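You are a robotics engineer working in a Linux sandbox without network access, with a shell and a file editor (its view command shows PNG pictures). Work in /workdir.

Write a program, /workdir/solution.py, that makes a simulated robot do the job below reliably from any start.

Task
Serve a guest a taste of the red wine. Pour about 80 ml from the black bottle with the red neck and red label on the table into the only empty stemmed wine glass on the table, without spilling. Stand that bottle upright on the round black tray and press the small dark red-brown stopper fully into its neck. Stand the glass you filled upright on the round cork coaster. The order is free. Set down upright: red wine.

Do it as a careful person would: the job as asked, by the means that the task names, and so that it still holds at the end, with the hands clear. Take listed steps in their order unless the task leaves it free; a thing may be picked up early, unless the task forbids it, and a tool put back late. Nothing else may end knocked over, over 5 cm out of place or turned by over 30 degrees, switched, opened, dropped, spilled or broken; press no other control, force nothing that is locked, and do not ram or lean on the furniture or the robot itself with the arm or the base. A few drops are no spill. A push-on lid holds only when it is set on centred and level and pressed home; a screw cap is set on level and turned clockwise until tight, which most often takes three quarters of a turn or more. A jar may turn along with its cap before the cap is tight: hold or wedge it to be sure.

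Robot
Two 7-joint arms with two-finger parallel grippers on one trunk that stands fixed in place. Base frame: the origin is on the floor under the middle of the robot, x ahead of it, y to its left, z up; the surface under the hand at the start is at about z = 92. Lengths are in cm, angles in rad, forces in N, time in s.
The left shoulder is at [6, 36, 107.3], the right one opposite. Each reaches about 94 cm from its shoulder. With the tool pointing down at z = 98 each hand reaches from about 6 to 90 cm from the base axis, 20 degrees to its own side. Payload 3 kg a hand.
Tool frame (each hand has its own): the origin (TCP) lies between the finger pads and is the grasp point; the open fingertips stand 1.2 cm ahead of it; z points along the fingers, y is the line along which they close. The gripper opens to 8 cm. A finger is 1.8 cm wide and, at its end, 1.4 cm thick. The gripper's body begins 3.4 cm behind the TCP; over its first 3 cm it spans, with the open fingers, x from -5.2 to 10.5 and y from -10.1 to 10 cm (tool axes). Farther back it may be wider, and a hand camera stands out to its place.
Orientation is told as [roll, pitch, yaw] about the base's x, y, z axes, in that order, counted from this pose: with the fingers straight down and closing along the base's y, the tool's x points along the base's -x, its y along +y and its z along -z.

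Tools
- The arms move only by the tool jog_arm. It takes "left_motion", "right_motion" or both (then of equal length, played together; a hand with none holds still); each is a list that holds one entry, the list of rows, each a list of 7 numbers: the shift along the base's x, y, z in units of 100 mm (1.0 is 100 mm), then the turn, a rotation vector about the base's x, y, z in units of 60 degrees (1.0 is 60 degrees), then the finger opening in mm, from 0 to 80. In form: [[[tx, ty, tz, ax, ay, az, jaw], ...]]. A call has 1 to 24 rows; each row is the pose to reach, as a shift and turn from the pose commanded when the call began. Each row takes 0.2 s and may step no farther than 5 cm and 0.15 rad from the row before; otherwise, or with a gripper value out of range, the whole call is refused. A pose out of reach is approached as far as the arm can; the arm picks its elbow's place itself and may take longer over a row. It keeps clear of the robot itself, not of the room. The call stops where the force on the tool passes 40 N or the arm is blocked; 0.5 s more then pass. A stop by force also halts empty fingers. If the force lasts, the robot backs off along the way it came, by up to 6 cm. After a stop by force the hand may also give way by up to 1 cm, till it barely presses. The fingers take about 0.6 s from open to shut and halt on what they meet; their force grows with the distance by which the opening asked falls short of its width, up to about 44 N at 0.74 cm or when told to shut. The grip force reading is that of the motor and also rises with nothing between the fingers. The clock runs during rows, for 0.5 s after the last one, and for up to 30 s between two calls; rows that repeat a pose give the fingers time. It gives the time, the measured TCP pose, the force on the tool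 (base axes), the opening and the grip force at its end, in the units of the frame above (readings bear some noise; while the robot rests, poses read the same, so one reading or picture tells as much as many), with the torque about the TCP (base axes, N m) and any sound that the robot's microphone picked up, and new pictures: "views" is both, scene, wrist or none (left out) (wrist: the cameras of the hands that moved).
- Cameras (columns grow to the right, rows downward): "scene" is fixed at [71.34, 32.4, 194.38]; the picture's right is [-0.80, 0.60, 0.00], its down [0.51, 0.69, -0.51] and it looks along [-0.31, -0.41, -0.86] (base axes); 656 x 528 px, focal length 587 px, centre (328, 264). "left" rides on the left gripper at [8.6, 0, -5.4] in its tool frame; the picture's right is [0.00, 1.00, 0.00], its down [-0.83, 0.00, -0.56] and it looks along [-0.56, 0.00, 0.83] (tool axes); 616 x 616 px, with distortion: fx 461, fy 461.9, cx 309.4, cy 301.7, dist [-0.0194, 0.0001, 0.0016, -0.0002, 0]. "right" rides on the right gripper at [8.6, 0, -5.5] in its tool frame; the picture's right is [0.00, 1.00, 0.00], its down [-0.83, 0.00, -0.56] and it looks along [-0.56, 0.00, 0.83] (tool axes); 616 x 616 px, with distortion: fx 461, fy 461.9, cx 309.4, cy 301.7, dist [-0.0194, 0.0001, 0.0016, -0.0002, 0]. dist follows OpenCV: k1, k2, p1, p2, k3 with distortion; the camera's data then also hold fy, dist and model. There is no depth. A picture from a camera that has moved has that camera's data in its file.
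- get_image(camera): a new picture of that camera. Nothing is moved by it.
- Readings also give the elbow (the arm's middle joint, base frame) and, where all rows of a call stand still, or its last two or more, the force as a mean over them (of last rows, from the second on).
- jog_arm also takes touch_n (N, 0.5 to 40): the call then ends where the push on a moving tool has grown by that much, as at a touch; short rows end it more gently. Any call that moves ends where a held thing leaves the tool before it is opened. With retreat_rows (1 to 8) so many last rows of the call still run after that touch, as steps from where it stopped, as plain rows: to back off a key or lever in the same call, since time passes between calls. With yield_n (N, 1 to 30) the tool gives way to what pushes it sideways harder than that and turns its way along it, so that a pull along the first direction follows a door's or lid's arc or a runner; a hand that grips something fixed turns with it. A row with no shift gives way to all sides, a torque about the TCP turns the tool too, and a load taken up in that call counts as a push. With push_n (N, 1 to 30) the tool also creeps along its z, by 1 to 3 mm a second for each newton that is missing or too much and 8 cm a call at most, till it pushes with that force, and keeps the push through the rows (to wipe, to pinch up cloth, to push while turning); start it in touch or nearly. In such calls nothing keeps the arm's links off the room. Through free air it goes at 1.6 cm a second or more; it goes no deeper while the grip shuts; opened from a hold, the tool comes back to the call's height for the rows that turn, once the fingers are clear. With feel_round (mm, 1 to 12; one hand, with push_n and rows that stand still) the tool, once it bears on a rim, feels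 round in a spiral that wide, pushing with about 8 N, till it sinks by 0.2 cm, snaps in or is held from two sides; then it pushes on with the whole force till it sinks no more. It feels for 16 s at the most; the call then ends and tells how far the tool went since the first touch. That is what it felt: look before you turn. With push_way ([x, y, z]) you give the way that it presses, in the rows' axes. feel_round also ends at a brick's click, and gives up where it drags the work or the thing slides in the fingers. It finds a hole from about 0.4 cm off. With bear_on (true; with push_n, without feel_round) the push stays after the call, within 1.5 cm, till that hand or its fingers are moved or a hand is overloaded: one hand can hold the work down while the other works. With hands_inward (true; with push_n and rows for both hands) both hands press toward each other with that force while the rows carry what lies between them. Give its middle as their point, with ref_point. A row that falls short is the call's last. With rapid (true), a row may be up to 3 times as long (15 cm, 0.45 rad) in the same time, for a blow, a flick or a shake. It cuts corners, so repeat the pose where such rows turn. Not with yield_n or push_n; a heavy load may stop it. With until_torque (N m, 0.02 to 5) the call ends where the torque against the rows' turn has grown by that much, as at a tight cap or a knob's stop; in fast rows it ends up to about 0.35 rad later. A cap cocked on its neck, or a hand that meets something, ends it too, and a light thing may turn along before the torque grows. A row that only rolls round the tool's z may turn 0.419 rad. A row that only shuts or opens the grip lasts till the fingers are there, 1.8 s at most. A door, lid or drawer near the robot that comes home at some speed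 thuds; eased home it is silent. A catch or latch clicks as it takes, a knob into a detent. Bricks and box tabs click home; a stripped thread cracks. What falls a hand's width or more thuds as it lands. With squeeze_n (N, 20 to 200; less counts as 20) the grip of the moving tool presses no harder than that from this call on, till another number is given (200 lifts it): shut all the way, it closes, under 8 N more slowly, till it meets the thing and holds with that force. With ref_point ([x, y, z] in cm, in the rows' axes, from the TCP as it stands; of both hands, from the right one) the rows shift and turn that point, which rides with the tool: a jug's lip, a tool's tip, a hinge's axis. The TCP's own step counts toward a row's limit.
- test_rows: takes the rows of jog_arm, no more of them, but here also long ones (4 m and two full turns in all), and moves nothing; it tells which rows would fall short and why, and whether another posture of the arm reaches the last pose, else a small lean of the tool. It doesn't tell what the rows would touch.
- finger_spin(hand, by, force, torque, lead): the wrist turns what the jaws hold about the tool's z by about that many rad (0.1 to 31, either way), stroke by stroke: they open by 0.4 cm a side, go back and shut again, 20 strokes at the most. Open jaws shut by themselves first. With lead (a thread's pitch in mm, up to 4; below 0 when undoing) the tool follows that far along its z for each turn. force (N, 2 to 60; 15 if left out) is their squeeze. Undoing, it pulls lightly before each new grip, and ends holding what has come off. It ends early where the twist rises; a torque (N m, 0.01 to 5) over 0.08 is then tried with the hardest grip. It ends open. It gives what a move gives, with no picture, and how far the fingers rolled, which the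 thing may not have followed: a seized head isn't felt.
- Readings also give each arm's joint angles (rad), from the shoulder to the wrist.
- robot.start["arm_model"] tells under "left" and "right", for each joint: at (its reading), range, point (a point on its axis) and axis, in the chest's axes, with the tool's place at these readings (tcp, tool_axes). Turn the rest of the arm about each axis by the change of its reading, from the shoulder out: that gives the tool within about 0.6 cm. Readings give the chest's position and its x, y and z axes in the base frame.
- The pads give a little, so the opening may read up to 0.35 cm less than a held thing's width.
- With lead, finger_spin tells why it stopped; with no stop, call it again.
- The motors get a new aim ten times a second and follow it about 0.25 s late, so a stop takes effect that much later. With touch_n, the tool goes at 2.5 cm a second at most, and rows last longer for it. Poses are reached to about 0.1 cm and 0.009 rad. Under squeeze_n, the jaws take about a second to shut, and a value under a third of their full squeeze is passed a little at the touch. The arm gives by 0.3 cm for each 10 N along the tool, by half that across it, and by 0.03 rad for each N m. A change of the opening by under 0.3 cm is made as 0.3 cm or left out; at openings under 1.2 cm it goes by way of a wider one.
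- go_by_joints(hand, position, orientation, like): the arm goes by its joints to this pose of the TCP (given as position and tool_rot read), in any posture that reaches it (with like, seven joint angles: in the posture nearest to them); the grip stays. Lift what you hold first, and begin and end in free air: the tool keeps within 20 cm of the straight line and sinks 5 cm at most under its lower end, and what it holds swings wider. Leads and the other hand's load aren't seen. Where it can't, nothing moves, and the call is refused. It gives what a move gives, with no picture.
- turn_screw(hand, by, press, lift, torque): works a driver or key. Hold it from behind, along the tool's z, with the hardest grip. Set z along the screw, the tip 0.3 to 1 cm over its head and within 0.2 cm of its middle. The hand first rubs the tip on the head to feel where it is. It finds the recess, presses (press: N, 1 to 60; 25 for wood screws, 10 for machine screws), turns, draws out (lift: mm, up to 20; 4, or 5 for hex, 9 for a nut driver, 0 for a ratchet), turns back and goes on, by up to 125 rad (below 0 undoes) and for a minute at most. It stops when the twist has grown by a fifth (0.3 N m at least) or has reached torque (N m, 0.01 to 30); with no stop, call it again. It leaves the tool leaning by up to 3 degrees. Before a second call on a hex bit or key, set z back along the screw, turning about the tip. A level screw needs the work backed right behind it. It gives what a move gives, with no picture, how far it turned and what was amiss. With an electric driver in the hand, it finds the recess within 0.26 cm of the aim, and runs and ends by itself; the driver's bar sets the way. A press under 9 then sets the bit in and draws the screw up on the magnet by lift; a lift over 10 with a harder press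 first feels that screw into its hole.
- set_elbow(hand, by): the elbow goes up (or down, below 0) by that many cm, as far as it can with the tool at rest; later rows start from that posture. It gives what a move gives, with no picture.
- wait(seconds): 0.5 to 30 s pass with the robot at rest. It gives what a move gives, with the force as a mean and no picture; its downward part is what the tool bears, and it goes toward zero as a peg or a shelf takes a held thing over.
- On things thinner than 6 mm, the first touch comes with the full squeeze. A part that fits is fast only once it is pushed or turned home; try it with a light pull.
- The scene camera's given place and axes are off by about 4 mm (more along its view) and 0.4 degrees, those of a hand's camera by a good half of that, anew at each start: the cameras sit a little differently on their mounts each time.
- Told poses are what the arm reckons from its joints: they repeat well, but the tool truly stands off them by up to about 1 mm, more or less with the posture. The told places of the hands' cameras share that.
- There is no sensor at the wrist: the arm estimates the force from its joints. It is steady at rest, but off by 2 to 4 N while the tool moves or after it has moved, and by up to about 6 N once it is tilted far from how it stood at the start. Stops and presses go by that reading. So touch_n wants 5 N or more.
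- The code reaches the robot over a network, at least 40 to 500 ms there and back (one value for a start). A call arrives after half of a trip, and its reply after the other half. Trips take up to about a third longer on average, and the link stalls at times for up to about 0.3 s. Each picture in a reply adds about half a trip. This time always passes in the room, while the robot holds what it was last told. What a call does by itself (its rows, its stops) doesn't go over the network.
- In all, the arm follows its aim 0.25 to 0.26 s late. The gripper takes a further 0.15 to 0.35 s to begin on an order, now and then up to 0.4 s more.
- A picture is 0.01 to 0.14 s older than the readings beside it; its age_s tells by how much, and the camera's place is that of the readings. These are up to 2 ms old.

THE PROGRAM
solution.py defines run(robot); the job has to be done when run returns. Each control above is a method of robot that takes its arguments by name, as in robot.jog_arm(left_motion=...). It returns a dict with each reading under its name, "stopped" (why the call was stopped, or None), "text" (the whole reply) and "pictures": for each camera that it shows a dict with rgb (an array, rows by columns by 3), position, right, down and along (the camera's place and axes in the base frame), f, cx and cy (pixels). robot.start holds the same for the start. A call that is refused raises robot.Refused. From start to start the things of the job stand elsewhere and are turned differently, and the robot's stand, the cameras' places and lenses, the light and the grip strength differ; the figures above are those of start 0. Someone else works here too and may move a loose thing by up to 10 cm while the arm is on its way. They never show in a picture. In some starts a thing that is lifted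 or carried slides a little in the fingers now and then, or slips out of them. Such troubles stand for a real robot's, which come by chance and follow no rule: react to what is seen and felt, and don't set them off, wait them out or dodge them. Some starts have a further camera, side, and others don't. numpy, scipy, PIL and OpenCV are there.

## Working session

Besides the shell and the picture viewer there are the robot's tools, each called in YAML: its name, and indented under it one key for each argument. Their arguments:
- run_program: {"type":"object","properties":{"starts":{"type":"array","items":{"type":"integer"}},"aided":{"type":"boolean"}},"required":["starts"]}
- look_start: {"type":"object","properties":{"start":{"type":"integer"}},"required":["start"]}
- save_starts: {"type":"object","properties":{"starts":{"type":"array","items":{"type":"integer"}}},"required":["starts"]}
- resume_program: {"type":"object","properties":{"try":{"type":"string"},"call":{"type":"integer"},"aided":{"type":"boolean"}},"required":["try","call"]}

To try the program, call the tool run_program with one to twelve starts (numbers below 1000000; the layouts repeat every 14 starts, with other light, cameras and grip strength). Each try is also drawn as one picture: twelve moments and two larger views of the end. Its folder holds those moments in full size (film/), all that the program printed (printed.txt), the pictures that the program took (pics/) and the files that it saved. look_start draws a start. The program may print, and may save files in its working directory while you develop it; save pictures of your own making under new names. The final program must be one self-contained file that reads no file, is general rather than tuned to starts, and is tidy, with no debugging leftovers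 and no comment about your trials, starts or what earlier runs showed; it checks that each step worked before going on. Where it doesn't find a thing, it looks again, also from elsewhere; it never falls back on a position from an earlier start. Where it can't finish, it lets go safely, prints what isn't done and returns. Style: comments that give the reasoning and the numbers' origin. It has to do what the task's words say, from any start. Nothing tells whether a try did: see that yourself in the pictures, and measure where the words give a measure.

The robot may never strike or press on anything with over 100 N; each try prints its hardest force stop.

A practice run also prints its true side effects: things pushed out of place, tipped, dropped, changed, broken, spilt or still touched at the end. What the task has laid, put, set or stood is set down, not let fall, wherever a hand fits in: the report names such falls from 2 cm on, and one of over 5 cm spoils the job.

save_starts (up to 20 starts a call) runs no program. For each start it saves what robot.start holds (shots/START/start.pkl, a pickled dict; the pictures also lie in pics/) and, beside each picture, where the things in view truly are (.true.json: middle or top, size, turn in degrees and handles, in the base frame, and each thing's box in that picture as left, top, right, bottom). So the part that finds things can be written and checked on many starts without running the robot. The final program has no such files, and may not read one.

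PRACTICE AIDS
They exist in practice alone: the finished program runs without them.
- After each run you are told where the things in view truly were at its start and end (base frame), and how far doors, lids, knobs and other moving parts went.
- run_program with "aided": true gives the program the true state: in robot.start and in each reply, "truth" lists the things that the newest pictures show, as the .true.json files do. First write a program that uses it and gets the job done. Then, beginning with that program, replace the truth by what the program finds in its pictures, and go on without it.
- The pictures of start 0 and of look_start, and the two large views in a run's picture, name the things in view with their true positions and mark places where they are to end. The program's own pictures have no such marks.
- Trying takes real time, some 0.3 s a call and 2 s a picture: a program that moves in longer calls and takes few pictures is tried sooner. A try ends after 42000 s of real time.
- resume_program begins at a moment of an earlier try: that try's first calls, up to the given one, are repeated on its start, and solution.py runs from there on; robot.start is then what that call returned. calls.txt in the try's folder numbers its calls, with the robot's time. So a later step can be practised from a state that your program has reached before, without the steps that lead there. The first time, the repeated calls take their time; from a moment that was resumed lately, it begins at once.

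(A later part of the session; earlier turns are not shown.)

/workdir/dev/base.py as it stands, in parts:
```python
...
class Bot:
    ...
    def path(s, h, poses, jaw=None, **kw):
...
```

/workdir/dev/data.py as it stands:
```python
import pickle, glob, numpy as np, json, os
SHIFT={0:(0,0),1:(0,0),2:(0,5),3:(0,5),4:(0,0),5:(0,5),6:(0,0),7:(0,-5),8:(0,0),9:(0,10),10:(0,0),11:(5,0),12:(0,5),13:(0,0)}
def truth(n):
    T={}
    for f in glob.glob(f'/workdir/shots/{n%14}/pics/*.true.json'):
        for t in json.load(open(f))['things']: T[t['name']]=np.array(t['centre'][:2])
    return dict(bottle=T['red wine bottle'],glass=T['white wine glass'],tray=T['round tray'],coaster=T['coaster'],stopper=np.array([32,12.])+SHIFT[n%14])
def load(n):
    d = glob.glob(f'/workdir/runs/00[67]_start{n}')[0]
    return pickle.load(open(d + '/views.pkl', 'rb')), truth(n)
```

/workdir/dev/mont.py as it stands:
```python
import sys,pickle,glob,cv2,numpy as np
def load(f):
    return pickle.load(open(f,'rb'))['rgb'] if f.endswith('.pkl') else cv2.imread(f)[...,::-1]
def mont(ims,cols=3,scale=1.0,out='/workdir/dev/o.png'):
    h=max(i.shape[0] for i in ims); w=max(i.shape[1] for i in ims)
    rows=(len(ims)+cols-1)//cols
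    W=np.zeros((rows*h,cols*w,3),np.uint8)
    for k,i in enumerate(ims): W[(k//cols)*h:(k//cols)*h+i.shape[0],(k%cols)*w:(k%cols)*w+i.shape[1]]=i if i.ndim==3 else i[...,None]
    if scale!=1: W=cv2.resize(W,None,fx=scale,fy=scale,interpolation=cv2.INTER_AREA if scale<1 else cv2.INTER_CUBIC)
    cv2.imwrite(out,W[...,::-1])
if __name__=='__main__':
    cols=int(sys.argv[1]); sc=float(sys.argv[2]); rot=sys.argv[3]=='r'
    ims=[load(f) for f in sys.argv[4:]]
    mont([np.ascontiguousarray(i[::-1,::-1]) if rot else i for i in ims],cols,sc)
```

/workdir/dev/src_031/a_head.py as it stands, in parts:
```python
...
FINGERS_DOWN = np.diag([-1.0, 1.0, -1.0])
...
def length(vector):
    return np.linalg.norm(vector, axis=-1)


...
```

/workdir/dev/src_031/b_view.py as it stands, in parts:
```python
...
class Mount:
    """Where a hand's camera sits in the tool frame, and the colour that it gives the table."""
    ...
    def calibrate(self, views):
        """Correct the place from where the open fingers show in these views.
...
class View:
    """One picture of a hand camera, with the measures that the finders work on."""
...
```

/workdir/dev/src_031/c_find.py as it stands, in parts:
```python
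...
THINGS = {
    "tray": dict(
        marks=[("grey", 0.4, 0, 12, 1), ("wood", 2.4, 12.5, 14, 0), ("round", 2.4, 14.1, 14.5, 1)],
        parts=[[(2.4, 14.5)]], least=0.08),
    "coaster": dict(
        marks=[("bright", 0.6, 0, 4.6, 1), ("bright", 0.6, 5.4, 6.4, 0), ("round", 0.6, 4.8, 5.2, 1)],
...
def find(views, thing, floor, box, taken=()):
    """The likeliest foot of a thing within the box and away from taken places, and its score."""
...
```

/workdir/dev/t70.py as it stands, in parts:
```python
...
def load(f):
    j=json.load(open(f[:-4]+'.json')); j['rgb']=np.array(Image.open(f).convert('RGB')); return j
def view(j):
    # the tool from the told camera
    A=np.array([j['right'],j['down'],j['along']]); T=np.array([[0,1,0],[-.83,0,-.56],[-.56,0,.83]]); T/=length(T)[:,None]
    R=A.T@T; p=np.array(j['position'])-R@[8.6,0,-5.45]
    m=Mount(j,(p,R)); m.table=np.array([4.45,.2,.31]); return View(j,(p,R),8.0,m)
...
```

```bash
cd /workdir/dev; ls ../runs/033_start97/pics/*.png | xargs -n1 basename | tr '\n' ' '; echo; sed -n 130,260p ../runs/033_start97/calls.txt | cut -c1-150; cat lib.py
```

```text
000_left.png 000_right.png 000_scene.png 000_side.png 003_left.png 005_right.png 008_right.png 012_left.png 014_left.png 019_left.png 023_left.png 026_left.png 030_left.png 035_left.png 038_left.png 041_left.png 045_left.png 048_left.png 051_left.png 060_left.png 061_left.png 065_right.png 068_right.png 072_right.png 075_right.png 079_right.png 084_right.png 093_left.png 097_right.png 100_right.png 104_right.png 107_right.png 110_right.png 115_right.png 118_right.png 121_left.png 124_left.png 131_left.png 132_left.png 136_left.png 137_right.png 146_left.png 159_left.png 161_right.png 164_right.png 167_left.png 169_left.png 173_left.png 176_left.png 179_right.png 183_right.png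 186_right.png 189_right.png 202_left.png 205_right.png 207_right.png 210_left.png 212_left.png 216_left.png 219_right.png 222_right.png 225_right.png 228_right.png 233_right.png 234_right.png 237_left.png 240_left.png 246_left.png 247_left.png 251_right.png 254_right.png 257_right.png 260_right.png 263_right.png 268_right.png 269_right.png 272_left.png 275_left.png 281_left.png 282_left.png 286_right.png 289_right.png 292_right.png 295_right.png 299_right.png 300_right.png 303_left.png 307_left.png 313_left.png 314_left.png 317_right.png 320_right.png 323_right.png 326_right.png 330_right.png 334_right.png 335_right.png 338_left.png 341_left.png 347_left.png 353_left.png 355_right.png 357_right.png 360_left.png 362_left.png 366_left.png 369_left.png 372_right.png 375_right.png 378_right.png 381_right.png 384_right.png 389_right.png 390_right.png 393_left.png 396_left.png 402_left.png 403_left.png 406_right.png 409_right.png 412_right.png 416_right.png 419_right.png 423_right.png 424_right.png 427_left.png 430_left.png 436_left.png 437_left.png 440_right.png 444_right.png 447_right.png 450_right.png 453_right.png 457_right.png 458_right.png 461_left.png 464_left.png 470_left.png 472_left.png 475_right.png 478_right.png 481_right.png 484_right.png 488_right.png 489_right.png 492_left.png 495_left.png 502_left.png 507_left.png 509_right.png 511_right.png 514_left.png 516_left.png 520_left.png 523_left.png 526_left.png 527_right.png 
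130 212.3 s jog_arm
131 214.9 s jog_arm
132 218.6 s go_by_joints
133 221.5 s go_by_joints
134 221.6 s get_image
135 224.9 s go_by_joints
136 224.9 s get_image
137 226.4 s go_by_joints
138 226.5 s get_image
139 229.3 s go_by_joints
140 230.8 s go_by_joints
141 230.8 s get_image
142 232.5 s go_by_joints
143 232.5 s get_image
144 245.4 s go_by_joints
145 246.5 s wait
146 246.6 s get_image
147 251.0 s go_by_joints
148 252.1 s wait
149 252.1 s get_image
150 256.0 s go_by_joints
151 257.1 s wait
152 257.1 s get_image
153 259.1 s jog_arm
154 260.2 s wait
155 260.2 s get_image
156 263.0 s jog_arm
157 264.1 s wait
158 264.1 s get_image
159 265.7 s jog_arm
160 266.8 s wait
161 266.8 s get_image
162 270.0 s jog_arm
163 272.3 s jog_arm
164 273.9 s jog_arm
165 274.9 s jog_arm
166 276.2 s jog_arm
167 278.0 s jog_arm
168 279.0 s jog_arm
169 281.4 s go_by_joints
170 283.5 s go_by_joints
171 286.4 s go_by_joints
172 286.5 s get_image
173 289.4 s go_by_joints
174 289.5 s get_image
175 291.8 s go_by_joints
176 291.8 s get_image
177 295.2 s go_by_joints
178 297.4 s go_by_joints
179 297.4 s get_image
180 298.8 s go_by_joints
181 298.9 s get_image
182 315.1 s go_by_joints
183 316.2 s wait
184 316.2 s get_image
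185 320.3 s go_by_joints
186 321.4 s wait
187 321.4 s get_image
188 323.3 s jog_arm
189 324.4 s wait
190 324.4 s get_image
191 327.1 s jog_arm
192 328.2 s wait
193 328.3 s get_image
194 329.8 s jog_arm
195 330.8 s wait
196 330.9 s get_image
197 334.1 s jog_arm
198 335.9 s jog_arm
199 337.2 s jog_arm
200 337.3 s get_image
201 337.6 s get_image
202 339.4 s jog_arm
203 340.5 s wait
204 340.5 s get_image
205 341.8 s jog_arm
206 342.9 s wait
207 342.9 s get_image
208 345.6 s jog_arm
209 346.7 s wait
210 348.4 s jog_arm
211 349.8 s jog_arm
212 351.6 s jog_arm
213 351.6 s get_image
214 352.7 s get_image
215 354.6 s go_by_joints
216 355.7 s wait
217 355.7 s get_image
218 357.6 s jog_arm
219 358.7 s wait
220 358.8 s get_image
221 362.1 s jog_arm
222 363.2 s wait
223 363.2 s get_image
224 364.7 s jog_arm
225 365.8 s wait
226 365.9 s get_image
227 367.3 s jog_arm
228 368.4 s wait
229 368.4 s get_image
230 371.6 s jog_arm
231 373.4 s jog_arm
232 374.7 s jog_arm
233 374.8 s get_image
234 375.2 s get_image
235 376.4 s jog_arm
236 377.4 s wait
237 377.5 s get_image
238 378.6 s jog_arm
239 379.7 s wait
240 379.7 s get_image
241 382.6 s jog_arm
242 383.7 s wait
243 385.4 s jog_arm
244 386.8 s jog_arm
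245 388.6 s jog_arm
246 388.6 s get_image
247 389.7 s get_image
248 390.8 s go_by_joints
249 391.8 s wait
250 391.9 s get_image
251 393.8 s jog_arm
252 394.9 s wait
253 394.9 s get_image
254 397.5 s jog_arm
255 398.6 s wait
256 398.6 s get_image
257 400.1 s jog_arm
258 401.2 s wait
259 401.2 s get_image
260 404.4 s jog_arm
import glob
for f in sorted(glob.glob('/workdir/dev/src/[a-y]_*.py')): exec(compile(open(f).read(),f,'exec'))
import data, pickle
np.set_printoptions(precision=2,suppress=True,linewidth=200)
from mont import mont
def V(run,n):
    d=pickle.load(open(glob.glob(f'/workdir/runs/{run}')[0]+f'/v{n:03d}.pkl','rb'))
    m=Mount.__new__(Mount); m.place,m.axes=d["mount"]; m.table=d.get("table")
    v=View(d['pic'],d['tool'],d['opening'],m); v.truth=d["truth"]; v.hand=d["hand"]; m.table=v.table_colour() if m.table is None else m.table; return v
def draw(v,parts,foot,col=(0,255,0),im=None,step=3):
    im=v.rgb.copy() if im is None else im
    for part in parts:
        for u in v.project(outline(v,part,np.array(foot,float))[0])[::step]: cv2.circle(im,(int(round(u[0])),int(round(u[1]))),1,col,-1)
    return im
def views_of(n):
    D,T=data.load(n); M={}; W=[]
    for d in D:
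        M.setdefault(d['cam'],Mount(d,d['tool']))
        v=View(d,d['tool'],d['width'],M[d['cam']]); v.cam=d['cam']; W.append(v)
    for h in HANDS: M[h].calibrate([w for w in W if w.cam==h])
    return W,{k:at_height(v,92.) for k,v in T.items()}
```

```bash
cd /workdir/dev; cat > t80.py <<'E'
from t70 import *
run=sys.argv[1]; ims=[]
for n in sys.argv[2:]:
    f=glob.glob(f'../runs/{run}/pics/{int(n):03d}_*.png')[0]; j=load(f); im=j['rgb'].copy()
    im=(255*(im/255.)**0.75).astype(np.uint8)
    cv2.putText(im,os.path.basename(f),(10,25),0,.8,(0,255,255),2); ims.append(cv2.resize(im,(480,480))); print(n,j['position'],j['along'])
mont(ims,4,out='o1.png')
E
python3 t80.py 033_start97 136 137 146 176 179 183 186 189 216 228 233 246
```

```text
136 [46.66, 35.41, 146.39] [0.1388, -0.5474, -0.8253]
137 [39.11, 0.73, 112.5] [0.8251, 0.0036, -0.565]
146 [41.22, 38.55, 104.25] [0.5048, -0.8626, 0.0329]
176 [46.49, 35.34, 146.41] [0.1391, -0.5436, -0.8277]
179 [39.16, -1.74, 146.59] [0.6471, 0.0711, -0.7591]
183 [39.56, -0.11, 139.53] [0.6471, 0.0711, -0.759]
186 [48.79, 0.94, 130.5] [0.6534, 0.0682, -0.754]
189 [48.85, 1.22, 130.53] [0.6473, 0.0708, -0.759]
216 [46.34, 35.53, 146.44] [0.1366, -0.5459, -0.8266]
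228 [48.33, 2.59, 130.49] [0.6463, -0.0718, -0.7597]
233 [52.19, 2.32, 132.54] [0.6514, -0.0765, -0.7549]
246 [46.41, 35.52, 146.39] [0.1364, -0.5458, -0.8268]
```

View /workdir/dev/o1.png

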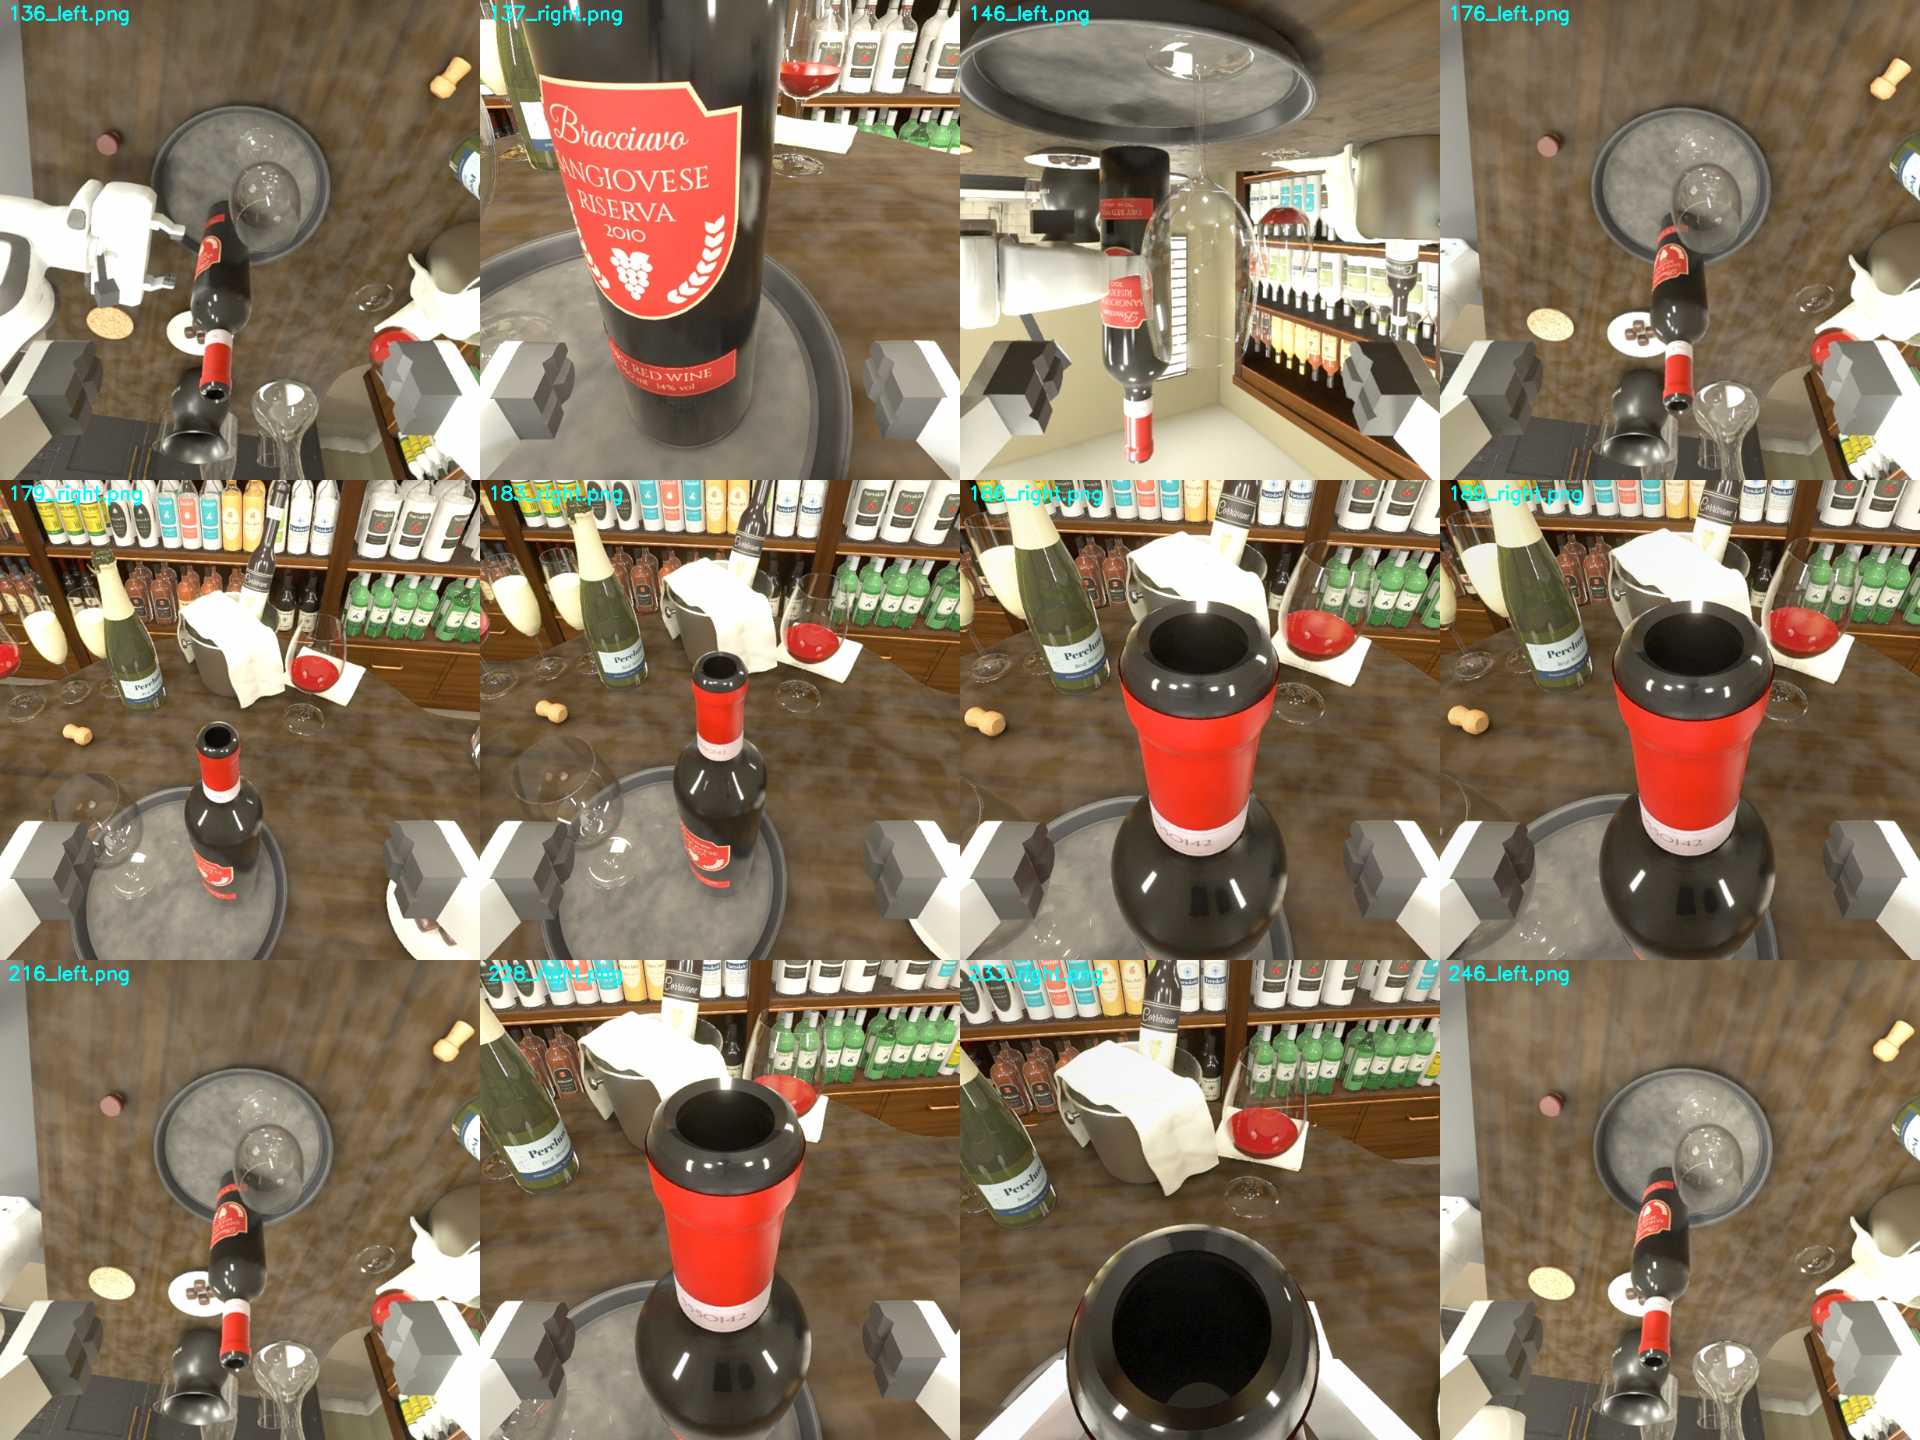

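```bash
cd /workdir/dev; cat src/a_head.py | sed -n 1,120p; cat src/b_view.py
```

```text
"""Serve a taste of red wine with the two-armed robot.

The empty glass and the bottle are first brought to the tray, where both hands reach
them and nothing stands in the way. The right hand pours while the left hand's camera
reads the level. Then the bottle is stood on the tray and stoppered, and the glass is
taken to the coaster.

Lengths are in cm, forces in N and angles in degrees unless noted. Heights of things
count from their foot. Their shapes were measured in close pictures and with the jaws.
"""
import time
import warnings
from itertools import product

import cv2
import numpy as np
from scipy import ndimage, sparse
from scipy.sparse.csgraph import dijkstra
from scipy.spatial.transform import Rotation

HANDS = ("left", "right")
UP = np.array([0.0, 0.0, 1.0])
TABLE_Z = 92.0                          # as told; checked against the pictures
AREA = (16.0, 104.0, -62.0, 56.0)       # x and y limits of what the arms can work on

# Outlines as (height, radius) pairs.
GLASS_FOOT = [(0.2, 3.85)]
GLASS_BOWL = [(9.5, 1.9), (10, 2.45), (11, 3.3), (12, 3.8), (13, 4.1), (14, 4.27), (15, 4.3),
              (16, 4.27), (17, 4.15), (18, 4.0), (19, 3.8), (20, 3.6), (21.2, 3.3)]
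STOPPER_HEAD = [(1.7, 1.52), (3.2, 1.65), (3.4, 1.4)]
PLUG = [(0, 0.77), (0.3, 0.92), (1.7, 0.92)]
RIM = [(1.6, 13.5), (2.4, 14.2)]        # the middle of the tray's sloping wall
GLASS_H, BOTTLE_H, STOPPER_H, PLUG_H = 21.2, 33.3, 3.4, 1.7
BOTTLE_R, TRAY_FLOOR, COASTER_H = 3.75, 0.4, 0.6
# What the bowl holds (ml) up to a height, from its outline.
CAPACITY = np.array([(9.5, 0), (10, 6), (11, 29), (12, 64.5), (13, 109), (14, 159), (15, 212)])


class Trouble(Exception):
    """A step can't be finished."""


def other_hand(hand):
    return "right" if hand == "left" else "left"


# ---------------------------------------------------------------- geometry

FINGERS_DOWN = np.diag([-1.0, 1.0, -1.0])


def turn(vector):
    return cv2.Rodrigues(np.asarray(vector, float))[0]


def turn_between(start, end):
    return Rotation.from_matrix(end @ start.T).as_rotvec()


def axes_of(rpy):
    return Rotation.from_euler("xyz", rpy).as_matrix() @ FINGERS_DOWN


def rpy_of(axes):
    with warnings.catch_warnings():         # level fingers sit at the Euler angles' pole
        warnings.simplefilter("ignore")
        return Rotation.from_matrix(axes @ FINGERS_DOWN).as_euler("xyz")


def aim(heading, dip, roll):
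    """Tool axes for fingers that point along heading and dip below the level.

    At roll 0 the camera is under the hand, at +-180 on top of it.
    """
    heading, dip, roll = np.radians([heading, dip, roll])
    return turn([0, 0, heading]) @ turn([0, dip - np.pi / 2, 0]) @ FINGERS_DOWN @ turn([0, 0, roll])


def pose_of(place, axes):
    """A pose is (x, y, z, heading, dip, roll) of the TCP, with the angles of aim()."""
    heading = bearing(axes[:, 2])
    dip = np.degrees(np.arctan2(-axes[2, 2], length(axes[:2, 2])))
    return np.array([*place, heading, dip, bearing(axes[:, 0] @ aim(heading, dip, 0)) % 360])


def pose_at(place, like):
    return np.append(place, like[3:])


def toward(heading):
    heading = np.radians(heading)
    return np.stack([np.cos(heading), np.sin(heading)], -1)


def bearing(vector):
    return np.degrees(np.arctan2(vector[..., 1], vector[..., 0]))


def length(vector):
    return np.linalg.norm(vector, axis=-1)


def grid(box, step):
    xs, ys = np.arange(box[0], box[1], step), np.arange(box[2], box[3], step)
    return np.stack(np.meshgrid(xs, ys, indexing="ij"), -1)


def at_height(xy, z):
    xy = np.asarray(xy, float)
    return np.concatenate([xy, np.broadcast_to(z, xy.shape[:-1])[..., None]], -1)


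def circle(centre, radius, count=72):
    return centre + at_height(radius * toward(np.arange(count) * 360.0 / count), 0.0)


def rings(part):
    """Points on the surface of a round part that stands at the origin."""
    return np.vstack([circle(height * UP, radius) for height, radius in part])


# ---------------------------------------------------------------- pictures

def blur(image, sigma):
    return cv2.GaussianBlur(image, (0, 0), sigma)


def sample(image, pixels):
    """Interpolated values of an image at an array of (column, row) places; 0 outside it."""
    flat = np.nan_to_num(pixels).reshape(-1, 2).astype(np.float32)
    padded = np.resize(flat, (-(-len(flat) // 1000), 1000, 2))      # remap wants short rows
    values = cv2.remap(image, padded, None, cv2.INTER_LINEAR)
    return values.reshape(-1, *image.shape[2:])[:len(flat)].reshape(pixels.shape[:-1] + image.shape[2:])


def ramp(value, low, high):
    return np.clip((value - low) / (high - low), 0, 1)


# The corner where a dark pad meets its white finger: its place in the tool frame with
# open jaws, its mean pixel over many camera mountings, and its two edges in pixels.
PAD_CORNER = np.array([0.99, 4.91, -0.6])
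PAD_PIXELS = np.array([[40.8, 495.0], [576.7, 494.8]])
PAD_EDGES = np.array([[29.5, -56.0], [28.5, 49.0]])
# What a finger hides, as points in the tool frame counted from its pad's face.
FINGER = np.array([[x, y, z] for x in (-1.3, 1.3)
                   for y, z in ((-0.3, 1.6), (1.6, 1.6), (-0.3, -1.2), (4.5, -3.4), (1.2, -3.4))])


class Mount:
    """Where a hand's camera sits in the tool frame, and the colour that it gives the table."""

    def __init__(self, picture, tool):
        self.axes = np.array([picture["right"], picture["down"], picture["along"]]) @ tool[1]
        self.place = (np.array(picture["position"]) - tool[0]) @ tool[1]
        self.table = None

    def calibrate(self, views):
        """Correct the place from where the open fingers show in these views.

        The told place is off by some 2 mm, too much for the 3 mm of play round the glass.
        The fingers are so near that their shift in the picture is due to the place alone.
        """
        self.table = np.median([view.table_colour() for view in views], 0)
        pixels = []
        for side in (0, 1):
            places = PAD_PIXELS[side] + grid((-45, 45.1, -45, 45.1), 0.5).reshape(-1, 2)
            pixels.append(places[sum(view.pad_corner_fit(places, side) for view in views).argmax()])
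        rays = (np.array(pixels) - views[0].centre) / views[0].focal
        rays /= 1 + views[0].dist[0] * (rays ** 2).sum(1, keepdims=True)
        depth = 2 * PAD_CORNER[1] / (rays[1, 0] - rays[0, 0])
        place = PAD_CORNER * [1, 0, 1] - depth * np.append(rays.mean(0), 1) @ self.axes
        if abs(pixels[0][1] - pixels[1][1]) < 10 and length(place - self.place) < 1.1:
            self.place = place


class View:
    """One picture of a hand camera, with the measures that the finders work on."""

    def __init__(self, picture, tool, opening, mount):
        self.rgb, self.tool, self.opening, self.mount = picture["rgb"], tool, opening, mount
        self.axes = mount.axes @ tool[1].T
        self.focal = np.array([picture["f"], picture.get("fy", picture["f"])])
        self.centre = np.array([picture["cx"], picture["cy"]])
        self.dist = picture.get("dist", np.zeros(5))
        # Logarithms make contrast and colour independent of exposure and colour cast.
        self.log = np.log(self.rgb.astype(np.float32) + 8)
        self.free = np.zeros(self.rgb.shape[:2], np.float32)
        self.free[3:-3, 3:-3] = 1
        for side in (-1, 1):
            finger = (FINGER + [0, opening / 2, 0]) * [1, side, 1]
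            self.free *= 1 - self.cover(tool[0] + finger @ tool[1].T)
        self.layers = {}

    @property
    def eye(self):
        return self.tool[0] + self.tool[1] @ self.mount.place

    def shrunk(self, factor):
        """The same view with fewer pixels, in which a search catches edges from farther off."""
        rgb = cv2.resize(self.rgb, None, fx=1 / factor, fy=1 / factor, interpolation=cv2.INTER_AREA)
        (f, fy), (cx, cy) = self.focal / factor, (self.centre + 0.5) / factor - 0.5
        return View(dict(rgb=rgb, f=f, fy=fy, cx=cx, cy=cy, dist=self.dist), self.tool, self.opening, self.mount)

    def project(self, points):
        """Pixels of points; far outside the picture for points beside or behind the camera."""
        local = (np.asarray(points, float) - self.eye) @ self.axes.T
        depth = np.maximum(local[..., 2:], 0.3 * length(local)[..., None] + 1e-6)
        x, y = np.moveaxis(local[..., :2] / depth, -1, 0)
        k1, k2, p1, p2, _ = self.dist
        r2 = x * x + y * y
        gain = 1 + r2 * (k1 + r2 * k2)
        bent = np.stack([x * gain + 2 * p1 * x * y + p2 * (r2 + 2 * x * x),
                         y * gain + 2 * p2 * x * y + p1 * (r2 + 2 * y * y)], -1)
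        return np.where(local[..., 2:] > 0, self.centre + self.focal * bent, -1e3)

    def shows(self, points):
        """Which of these points lie in the picture and not behind a finger."""
        return sample(self.free, self.project(points)) > 0.99

    def ray(self, pixel):
        """The direction in which a pixel looks, of length 1 along the camera's axis."""
        slope = (pixel - self.centre) / self.focal
        return np.append(slope / (1 + self.dist[0] * slope @ slope), 1) @ self.axes

    def cover(self, points):
        """A mask of what the hull of these points covers, as far as they lie before the camera."""
        mask, points = np.zeros_like(self.free), points[(points - self.eye) @ self.axes[2] > 0]
        if len(points):
            cv2.fillConvexPoly(mask, cv2.convexHull(self.project(points).astype(np.float32)).astype(np.int32), 1)
        return mask

    def layer(self, name):
        if not self.layers:
            self.make_layers()
        return self.layers[name]

    def colour(self):
        """Lightness, redness and yellowness of each pixel."""
        red, green, blue = np.moveaxis(blur(self.log, 1.2), -1, 0)
        return np.stack([(red + green + blue) / 3, red - green, green - blue], -1)

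    def table_colour(self):
        """The commonest brown on the near part of the table, sought from that wood in average light."""
        spots = at_height(grid((24, 84, -40, 40), 0.5), TABLE_Z)
        seen = sample(self.colour(), self.project(spots))[self.shows(spots)]
        table = np.array([4.45, 0.2, 0.31])
        for reach in ((0.9, 0.14, 0.2), (0.5, 0.09, 0.14), (0.5, 0.09, 0.14)):
            alike = (np.abs(seen - table) < reach).all(1)
            if alike.sum() > 100:
                table = np.median(seen[alike], 0)
        return table

    def make_layers(self):
        """Colours are told against the table's own, which cancels the camera's cast."""
        light, reddish, yellowish = np.moveaxis(self.colour() - self.mount.table.astype(np.float32), -1, 0)
        # The grain and shadows of the wood stay within these limits.
        wood = ((light > -0.8) & (light < 0.55) & (reddish > -0.1) & (yellowish > -0.17)
                & (yellowish < 0.3) & (np.abs(reddish - 0.4 * yellowish) < 0.09))
        sharp = blur(self.log, 0.8)
        self.layers = {
            "wood": wood.astype(np.float32),
            "grey": ramp(-reddish, 0.04, 0.11) * ramp(-light, -1.0, -0.8),
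            "dark": ramp(-light, 0.3, 0.7),
            "dim": ramp(-light, -0.35, 0.1),
            "bright": ramp(light, 0.4, 0.75),
            "cork": ramp(light, 0.3, 0.6) * np.maximum(ramp(yellowish, -0.12, -0.02), self.rgb[..., 0] > 245),
            "red": ramp(reddish, 0.3, 0.6),
            "maroon": ramp(reddish - 0.6 * yellowish, 0.04, 0.14),
            "light": sharp.mean(2),
            "slope": np.dstack([cv2.Sobel(sharp, -1, 1, 0), cv2.Sobel(sharp, -1, 0, 1)]) / 8,
        }

    def pad_corner_fit(self, places, side):
        """How well each place shows both dark-to-light edges of a pad's corner."""
        mirror = np.array([1 - 2 * side, 1])
        light, fit = blur(self.log.mean(2), 0.8), 1.0
        for edge in PAD_EDGES:
            outward = np.array([-abs(edge[1]), edge[0] * np.sign(edge[1])]) / length(edge) * mirror
            line = places[:, None] + np.linspace(0.15, 0.9, 12)[:, None] * edge * mirror
            inside = sample(np.ones_like(light), line + 1.2 * outward) > 0.99
            step = (sample(light, line + 1.2 * outward) - sample(light, line - 1.2 * outward)) * inside
            fit = fit * np.sqrt(np.maximum(step.sum(1) / np.maximum(inside.sum(1), 6), 0))
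        return fit
```

```bash
cd /workdir/dev; cat src/c_find.py; cat ../runs/033_start97/pics/146_left.json; cat ../runs/033_start97/pics/186_right.json
```

```text
# ---------------------------------------------------------------- finding things

# Every thing of the job is round and stands upright, so two numbers place it.
#   marks: (layer, height, inner radius, outer radius, wanted): that ring, seen in the plane
#          at that height, should show that layer (1) or not (0); "round" asks for edges
#          that run along the ring. They tell the thing from its neighbours.
#   parts: convex pieces whose outlines give the exact place.
#   least: the lowest score that is believed; it lies between those of the thing and of its likes.
THINGS = {
    "tray": dict(
        marks=[("grey", 0.4, 0, 12, 1), ("wood", 2.4, 12.5, 14, 0), ("round", 2.4, 14.1, 14.5, 1)],
        parts=[[(2.4, 14.5)]], least=0.08),
    "coaster": dict(
        marks=[("bright", 0.6, 0, 4.6, 1), ("bright", 0.6, 5.4, 6.4, 0), ("round", 0.6, 4.8, 5.2, 1)],
        parts=[[(0, 5.0), (0.6, 5.0)]], least=0.07),
    "stopper": dict(
        marks=[("maroon", 3.4, 0, 1.3, 1), ("maroon", 2.6, 2.6, 3.4, 0), ("round", 3.4, 1.45, 1.75, 1)],
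        parts=[STOPPER_HEAD, STOPPER_HEAD[2:]], least=0.08),
    # The black mouth tells the red neck from a glass of red wine. It stands so high that
    # few of a survey's views show it, which lowers its score there.
    "bottle": dict(
        marks=[("red", 28.6, 0, 0.7, 1), ("red", 30.4, 0, 0.7, 1), ("red", 29.5, 4.0, 5.0, 0),
               ("wood", 18, 0, 2.5, 0), ("dark", 33.3, 0, 0.9, 1), ("round", 33.3, 1.3, 1.7, 1)],
        parts=[[(26.5, 1.52), (33.0, 1.56)], [(32.85, 1.6)], [(33.3, 0.95)]], least=0.012, least_in_survey=0.003),
    "glass": dict(
        marks=[("round", 21.2, 3.15, 3.35, 1), ("round", 0.2, 3.7, 3.95, 1),
               ("wood", 11.5, 0, 2.5, 1), ("red", 11.5, 0, 2.5, 0)],
        parts=[[(21.2, 3.25)], GLASS_BOWL, GLASS_FOOT], least=0.009),
}
# On the tray, grey shows through the bowl as well as wood, and the foot hardly shows.
MOVED_GLASS = dict(
    marks=[("round", 21.2, 3.15, 3.35, 1), ("round", 14, 4.15, 4.55, 1),
           ("dark", 11.5, 0, 2.5, 0), ("red", 11.5, 0, 2.5, 0)],
    parts=THINGS["glass"]["parts"], least=0.014)
STOPPERED_BOTTLE = dict(
    marks=[("red", 28.6, 0, 0.7, 1), ("red", 29.5, 4.0, 5.0, 0),
           ("maroon", 35.0, 0, 1.3, 1), ("round", 35.0, 1.45, 1.75, 1)],
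    parts=[[(26.5, 1.52), (34.8, 1.65), (35.0, 1.4)], [(35.0, 1.4)]], least=0.008)
# How the stopper may come to rest: the tilt of its axis, and the height of its head's middle.
RESTS = {0: 2.55, 67: 1.8, 90: 1.62, 180: 0.85}


def filled_glass(amount):
    """The glass with that much wine in it, whose surface shows as a dim disc and hides the foot."""
    level = np.interp(amount, *CAPACITY.T[::-1])
    radius = np.interp(level, *np.transpose(GLASS_BOWL))
    return dict(marks=[("round", 21.2, 3.15, 3.35, 1), ("round", level, radius - 0.2, radius + 0.2, 1),
                       ("dim", level, 0, 0.8 * radius, 1), ("red", level, 0, 0.8 * radius, 0)],
                parts=[[(21.2, 3.25)], GLASS_BOWL], least=0.022)


def mark_map(views, mark, floor, box, step):
    """Mean over the views of how well one mark is met, for a thing at each place of the box."""
    layer, height, inner, outer, wanted = mark
    cells = int(outer / step) + 2
    offsets = grid((-cells, cells + 0.5, -cells, cells + 0.5), 1.0) * step
    radius = length(offsets)
    ring = (ramp(radius, inner - step, inner) * ramp(-radius, -outer - step, -outer)).astype(np.float32)
    ring /= ring.sum()
    spin = 2 * np.radians(bearing(offsets))
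    places = grid(box, step)
    wider = places[0, 0] + (grid((0, places.shape[0] + 2 * cells, 0, places.shape[1] + 2 * cells), 1.0) - cells) * step

    def spread(image, kernel):
        return cv2.filter2D(image, -1, kernel.astype(np.float32))[cells:-cells, cells:-cells]

    total = cover = 0.0
    for view in views:
        pixels = view.project(at_height(wider, floor + height))
        free = sample(view.free, pixels)
        if layer == "round":
            # The edge direction as a doubled angle: light and dark lines count alike, and
            # straight wood grain cancels round the ring. 0.03 is the slope of mere grain.
            light = sample(view.layer("light"), pixels)
            gx, gy = cv2.Sobel(light, -1, 0, 1) / 8, cv2.Sobel(light, -1, 1, 0) / 8
            weight = free / (blur(gx * gx + gy * gy, 0.8) + 0.03 ** 2)
            met = (spread(blur(gx * gx - gy * gy, 0.8) * weight, ring * np.cos(spin))
                   + spread(blur(2 * gx * gy, 0.8) * weight, ring * np.sin(spin)))
            met = cv2.dilate(met, np.ones((3, 3), np.uint8))    # views disagree by a cell
        else:
            shown = sample(view.layer(layer), pixels)
            met = spread((shown if wanted else 1 - shown) * free, ring)
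        total, cover = total + met, cover + spread(free, ring)
    return np.maximum(total, 0) / (cover + 0.1 * len(views))


def outline(view, part, foot, lean=np.eye(3)):
    """Points on the edge of a convex part as this view sees it, and the edge's normals in pixels."""
    points = rings(part) @ lean.T + foot
    pixels = view.project(points)
    corners = cv2.convexHull(pixels.astype(np.float32), returnPoints=False).ravel()
    corners = np.append(corners, corners[0])
    run = np.append(0, np.cumsum(length(np.diff(pixels[corners], axis=0))))
    even = np.linspace(0, run[-1], 100, endpoint=False)
    points = np.stack([np.interp(even, run, values) for values in points[corners].T], -1)
    pixels = view.project(points)
    along = np.roll(pixels, -1, 0) - np.roll(pixels, 1, 0)
    return points, along[:, ::-1] * [1, -1] / (length(along)[:, None] + 1e-9)


def edge_fit(views, parts, foot, shifts, lean=np.eye(3)):
    """How sharply the views show the parts' outlines for the thing at foot plus each shift."""
    total = cover = 0.0
    for view in views:
        for part in parts:
            points, normals = outline(view, part, foot, lean)
            pixels = view.project(points + shifts[:, None])
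            slope = view.layer("slope")
            gx, gy = sample(slope[..., :3], pixels), sample(slope[..., 3:], pixels)
            across = length(gx * normals[:, :1] + gy * normals[:, 1:])
            along = length(gx * normals[:, 1:] - gy * normals[:, :1])
            # Saturating, so that a few glints don't outweigh a faint but whole edge.
            edge = np.maximum(across - along, 0)
            free = sample(view.free, pixels)
            total, cover = total + (edge / (edge + 0.08) * free).sum(1), cover + free.sum(1)
    return total / (cover + 20)


def refine(views, parts, foot, reach=0.9, free_height=False):
    """The foot that fits the outlines best, by ever finer search, and the fit's quality."""
    foot = np.array(foot, float)
    for span, count in ((reach, 13), (reach / 5, 7), (reach / 15, 7)):
        steps = np.linspace(-span, span, count)
        shifts = np.stack(np.meshgrid(steps, steps, steps if free_height else [0.0]), -1).reshape(-1, 3)
        fit = edge_fit(views, parts, foot, shifts)
        foot += shifts[fit.argmax()]
    return foot, fit.max()


def find(views, thing, floor, box, taken=()):
    """The likeliest foot of a thing within the box and away from taken places, and its score."""
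    # A glass's rim is a line of 2 pixels, so the search grid's cells may span 1.5 at most.
    top = max(mark[1] for mark in thing["marks"])
    middle = np.array([np.mean(box[:2]), np.mean(box[2:]), floor + top])
    step = np.clip(min(1.5 * length(view.eye - middle) / view.focal[0] for view in views), 0.06, 0.2)
    step = 0.2 if box == AREA else step
    score = np.prod([mark_map(views, mark, floor, box, step) for mark in thing["marks"]], 0)
    places, found = grid(box, step), []
    for place in taken:
        score[length(places - place[:2]) < 5] = 0
    for _ in range(4):
        best = np.unravel_index(score.argmax(), score.shape)
        foot, fit = refine(views, thing["parts"], at_height(places[best], floor), 4.5 * step)
        found.append((foot, score[best] * fit))
        score[length(places - places[best]) < 2] = 0
    return max(found, key=lambda item: item[1])


def rest_fit(view, pixel, ground, tilt, heading, telling):
    """How well the stopper, resting thus, explains the maroon patch at a pixel and the light plug
    beside it, which counts where the mask telling is set. Returns that and the stopper's foot."""
    lean = turn([0, 0, np.radians(heading)]) @ turn([0, np.radians(tilt), 0])
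    aimed = pixel
    for _ in range(2):      # the plug hides part of the head, so the drawing's own patch corrects the aim
        ray = view.ray(aimed)
        middle = view.eye + ray * (ground + RESTS[tilt] - view.eye[2]) / ray[2]
        head, plug = (view.cover((rings(part) - RESTS[0] * UP) @ lean.T + middle) for part in (STOPPER_HEAD, PLUG))
        near = np.nonzero(view.cover(middle + rings([(-1, 3.3), (1, 3.3)])) * view.free)
        head, plug = head[near], plug[near]
        head, plug = (head, plug * (1 - head)) if ray @ lean[:, 2] < 0 else (head * (1 - plug), plug)
        aimed = 2 * pixel - np.array(near[::-1]) @ head / max(head.sum(), 1)
    maroon, cork = view.layer("maroon")[near], view.layer("cork")[near]
    # Overlap by union. The allowance keeps a plug that is hidden, and rightly unseen, from counting as a miss.
    allowance = 0.03 * head.sum() + 1
    overlaps = [(np.minimum(drawn, seen).sum() + allowance) / (np.maximum(drawn, seen).sum() + allowance)
                for drawn, seen in ((head, maroon), (plug * telling[near], cork * (1 - maroon) * telling[near]))]
    return np.prod(overlaps) * head.any(), middle - RESTS[tilt] * UP


def find_rest(views, ground, at, reach):
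    """The stopper within reach of its last place, however it lies: score, foot, tilt, and the heading of its head."""
    place = at["stopper"]
    found = [(0.0, place, 0, 0)]
    for view in views:
        telling = 1 - view.cover(at["coaster"] + rings([(0, 5.4), (COASTER_H, 5.4)]))       # it is of cork, too
        red_bottle = view.cover(at["bottle"] + rings([(0, 4.3), (23, 4.3), (BOTTLE_H + 1, 2.2)]))
        patches = (view.layer("maroon") * view.free * (1 - red_bottle) > 0.5).astype(np.uint8)
        stats, centres = cv2.connectedComponentsWithStats(patches)[2:]
        for area, pixel in zip(stats[1:, cv2.CC_STAT_AREA], centres[1:]):
            ray = view.ray(pixel)
            depth = (view.eye[2] - place[2] - 1.7) / max(-ray[2], 0.01)
            xy = (view.eye + depth * ray)[:2]
            # The head covers 4 to 12 square cm, by the side that it shows; blur adds to that.
            if length(xy - place[:2]) < reach and 3 < area * depth ** 2 / view.focal.prod() < 20:
                found += [(*rest_fit(view, pixel, ground(xy), tilt, heading, telling), tilt, heading)
                          for tilt in RESTS for heading in range(0, 360 if tilt % 180 else 1, 10)]
    return max(found, key=lambda item: item[0])
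{"position": [41.22, 38.55, 104.25], "right": [0.8631, 0.505, -0.0019], "down": [-0.015, 0.0294, 0.9994], "along": [0.5048, -0.8626, 0.0329], "f": 461.0, "cx": 309.4, "cy": 301.7, "fy": 461.9, "dist": [-0.0194, 0.0001, 0.0016, -0.0002, 0], "model": "radial", "age_s": 0.021}{"position": [48.79, 0.94, 130.5], "right": [0.1064, -0.9944, 0.0023], "down": [-0.7495, -0.0818, -0.6569], "along": [0.6534, 0.0682, -0.754], "f": 461.0, "cx": 309.4, "cy": 301.7, "fy": 461.9, "dist": [-0.0194, 0.0001, 0.0016, -0.0002, 0], "model": "radial", "age_s": 0.026}
```

```bash
cd /workdir/dev; cat > t81.py <<'E'
from t70 import *
class Run:
    def __init__(s,run):
        s.run=run; s.m={}; s.T={}
        fs=sorted(glob.glob(f'../runs/{run}/pics/*.png'))
        for hand,z in (('left',-5.4),('right',-5.5)):
            j=load(f'../runs/{run}/pics/000_{hand}.png')
            # start: fingers down
            A=np.array([j['right'],j['down'],j['along']])
            T=np.array([[0,1,0],[-.83,0,-.56],[-.56,0,.83]]); T/=length(T)[:,None]
            s.T[hand]=(A@FINGERS_DOWN,np.array([8.6,0,z]))
            s.m[hand]=Mount(j,s.tool(j,hand))
            W=[s.v(int(os.path.basename(f)[:3]),hand) for f in fs if f.endswith(hand+'.png') and int(os.path.basename(f)[:3])<16]
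            p=s.m[hand].place.copy(); s.m[hand].calibrate(W); print(hand,len(W),s.m[hand].place-p,s.m[hand].table)
    def tool(s,j,hand):
        A=np.array([j['right'],j['down'],j['along']]); T,pl=s.T[hand]; R=A.T@T
        return np.array(j['position'])-R@pl,R
    def v(s,n,hand=None,opening=8.0):
        f=glob.glob(f'../runs/{s.run}/pics/{n:03d}_{hand or "*"}.png')[0]; hand=f.split('_')[-1][:-4]; j=load(f)
        return View(j,s.tool(j,hand),opening,s.m[hand])
if __name__=='__main__':
    r=Run('033_start97')
    for n in [121,124,131,132,136,176,216,246,247,281,282,313,314,347,366,369,402,403,436,437,470,472,502,523,526]:
        v=r.v(n); t,ts=find([v],THINGS['tray'],92,(40,66,-5,21)); b,bs=find([v],THINGS['bottle'],92.4,(40,66,-11,15)); print(n,'tray',t,round(ts,3),'bottle',b,round(bs,4))
    for n in [179,183,186,189,219,222,225,228,251,254,257,260,263,286,289,292,295,317,320,323,326,330]:
        v=r.v(n); b,bs=find([v],THINGS['bottle'],92.4,(40,66,-11,15)); print(n,'bottle',b,round(bs,4),v.tool[0])
E
python3 t81.py
```

```text
left 4 [-0.21 -0.02  0.14] [4.27 0.2  0.34]
right 3 [-0.43  0.05  0.44] [4.41 0.22 0.32]
121 tray [53.39  8.11 92.  ] 0.476 bottle [56.31  7.21 92.4 ] 0.0181
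124 tray [53.37  8.1  92.  ] 0.355 bottle [49.36 12.26 92.4 ] 0.0169
131 tray [53.37  8.13 92.  ] 0.331 bottle [52.35  2.36 92.4 ] 0.0812
132 tray [53.39  8.12 92.  ] 0.344 bottle [52.36  2.36 92.4 ] 0.1088
136 tray [53.4   8.14 92.  ] 0.295 bottle [52.34  2.36 92.4 ] 0.1353
176 tray [53.41  8.04 92.  ] 0.332 bottle [54.79  1.16 92.4 ] 0.1124
216 tray [53.43  8.09 92.  ] 0.333 bottle [54.32  1.48 92.4 ] 0.1048
246 tray [53.41  8.08 92.  ] 0.33 bottle [52.21  1.36 92.4 ] 0.077
247 tray [53.41  8.08 92.  ] 0.33 bottle [52.21  1.36 92.4 ] 0.0799
281 tray [53.41  8.06 92.  ] 0.337 bottle [52.12  1.68 92.4 ] 0.0936
282 tray [53.43  8.06 92.  ] 0.335 bottle [52.13  1.68 92.4 ] 0.0942
313 tray [53.41  8.08 92.  ] 0.337 bottle [52.23  1.58 92.4 ] 0.1008
314 tray [53.41  8.08 92.  ] 0.337 bottle [52.23  1.58 92.4 ] 0.1079
347 tray [53.43  8.08 92.  ] 0.331 bottle [52.24  1.66 92.4 ] 0.0871
366 tray [53.38  8.07 92.  ] 0.337 bottle [52.13  1.68 92.4 ] 0.1513
369 tray [53.41  8.08 92.  ] 0.328 bottle [52.24  1.6  92.4 ] 0.0732
402 tray [53.43  8.13 92.  ] 0.338 bottle [52.32  1.68 92.4 ] 0.1051
403 tray [53.43  8.11 92.  ] 0.329 bottle [52.33  1.65 92.4 ] 0.0855
436 tray [53.41  8.07 92.  ] 0.333 bottle [52.12  1.7  92.4 ] 0.0812
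437 tray [53.41  8.07 92.  ] 0.335 bottle [52.13  1.67 92.4 ] 0.0841
470 tray [53.43  8.09 92.  ] 0.333 bottle [52.27  1.61 92.4 ] 0.0956
472 tray [53.45  8.09 92.  ] 0.331 bottle [52.27  1.6  92.4 ] 0.0997
502 tray [53.41  8.13 92.  ] 0.331 bottle [52.36  1.71 92.4 ] 0.092
523 tray [53.43  8.05 92.  ] 0.337 bottle [52.36  1.68 92.4 ] 0.0807
526 tray [53.45  8.06 92.  ] 0.287 bottle [52.37  1.69 92.4 ] 0.1189
179 bottle [54.63  1.64 92.4 ] 0.2271 [ 42.18  -1.38 136.85]
183 bottle [54.65  1.59 92.4 ] 0.2124 [ 42.58   0.25 129.79]
186 bottle [54.68  1.56 92.4 ] 0.1392 [ 51.89   1.26 120.78]
189 bottle [54.71  1.56 92.4 ] 0.1413 [ 51.87   1.58 120.79]
219 bottle [54.18  1.87 92.4 ] 0.228 [ 40.89   3.6  136.88]
222 bottle [54.16  1.83 92.4 ] 0.2236 [ 42.07   3.08 129.76]
225 bottle [54.17  1.83 92.4 ] 0.1419 [ 51.42   2.25 120.75]
228 bottle [54.18  1.81 92.4 ] 0.1435 [ 51.34   2.26 120.74]
251 bottle [51.98  1.73 92.4 ] 0.2094 [ 39.58   1.49 136.87]
254 bottle [52.    1.67 92.4 ] 0.217 [ 39.98   3.27 129.73]
257 bottle [52.02  1.66 92.4 ] 0.1466 [ 49.22   2.04 120.79]
260 bottle [52.05  1.66 92.4 ] 0.1472 [ 49.04   2.25 120.8 ]
263 bottle [52.05  1.65 92.4 ] 0.1454 [ 49.3    2.28 120.78]
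286 bottle [51.89  2.06 92.4 ] 0.1968 [ 39.51   1.7  136.83]
289 bottle [51.92  2.02 92.4 ] 0.2318 [ 39.84   3.58 129.77]
292 bottle [51.94  2.   92.4 ] 0.1462 [ 49.22   2.35 120.78]
295 bottle [51.89  2.   92.4 ] 0.147 [ 48.96   2.61 120.75]
317 bottle [52.02  1.97 92.4 ] 0.2263 [ 39.49   1.62 136.85]
320 bottle [52.03  1.97 92.4 ] 0.223 [ 40.01   3.54 129.83]
323 bottle [52.08  1.89 92.4 ] 0.1467 [ 49.36   2.22 120.72]
326 bottle [52.07  1.89 92.4 ] 0.148 [ 49.13   2.57 120.72]
330 bottle [52.07  1.91 92.4 ] 0.1429 [ 49.08   2.15 120.81]
```

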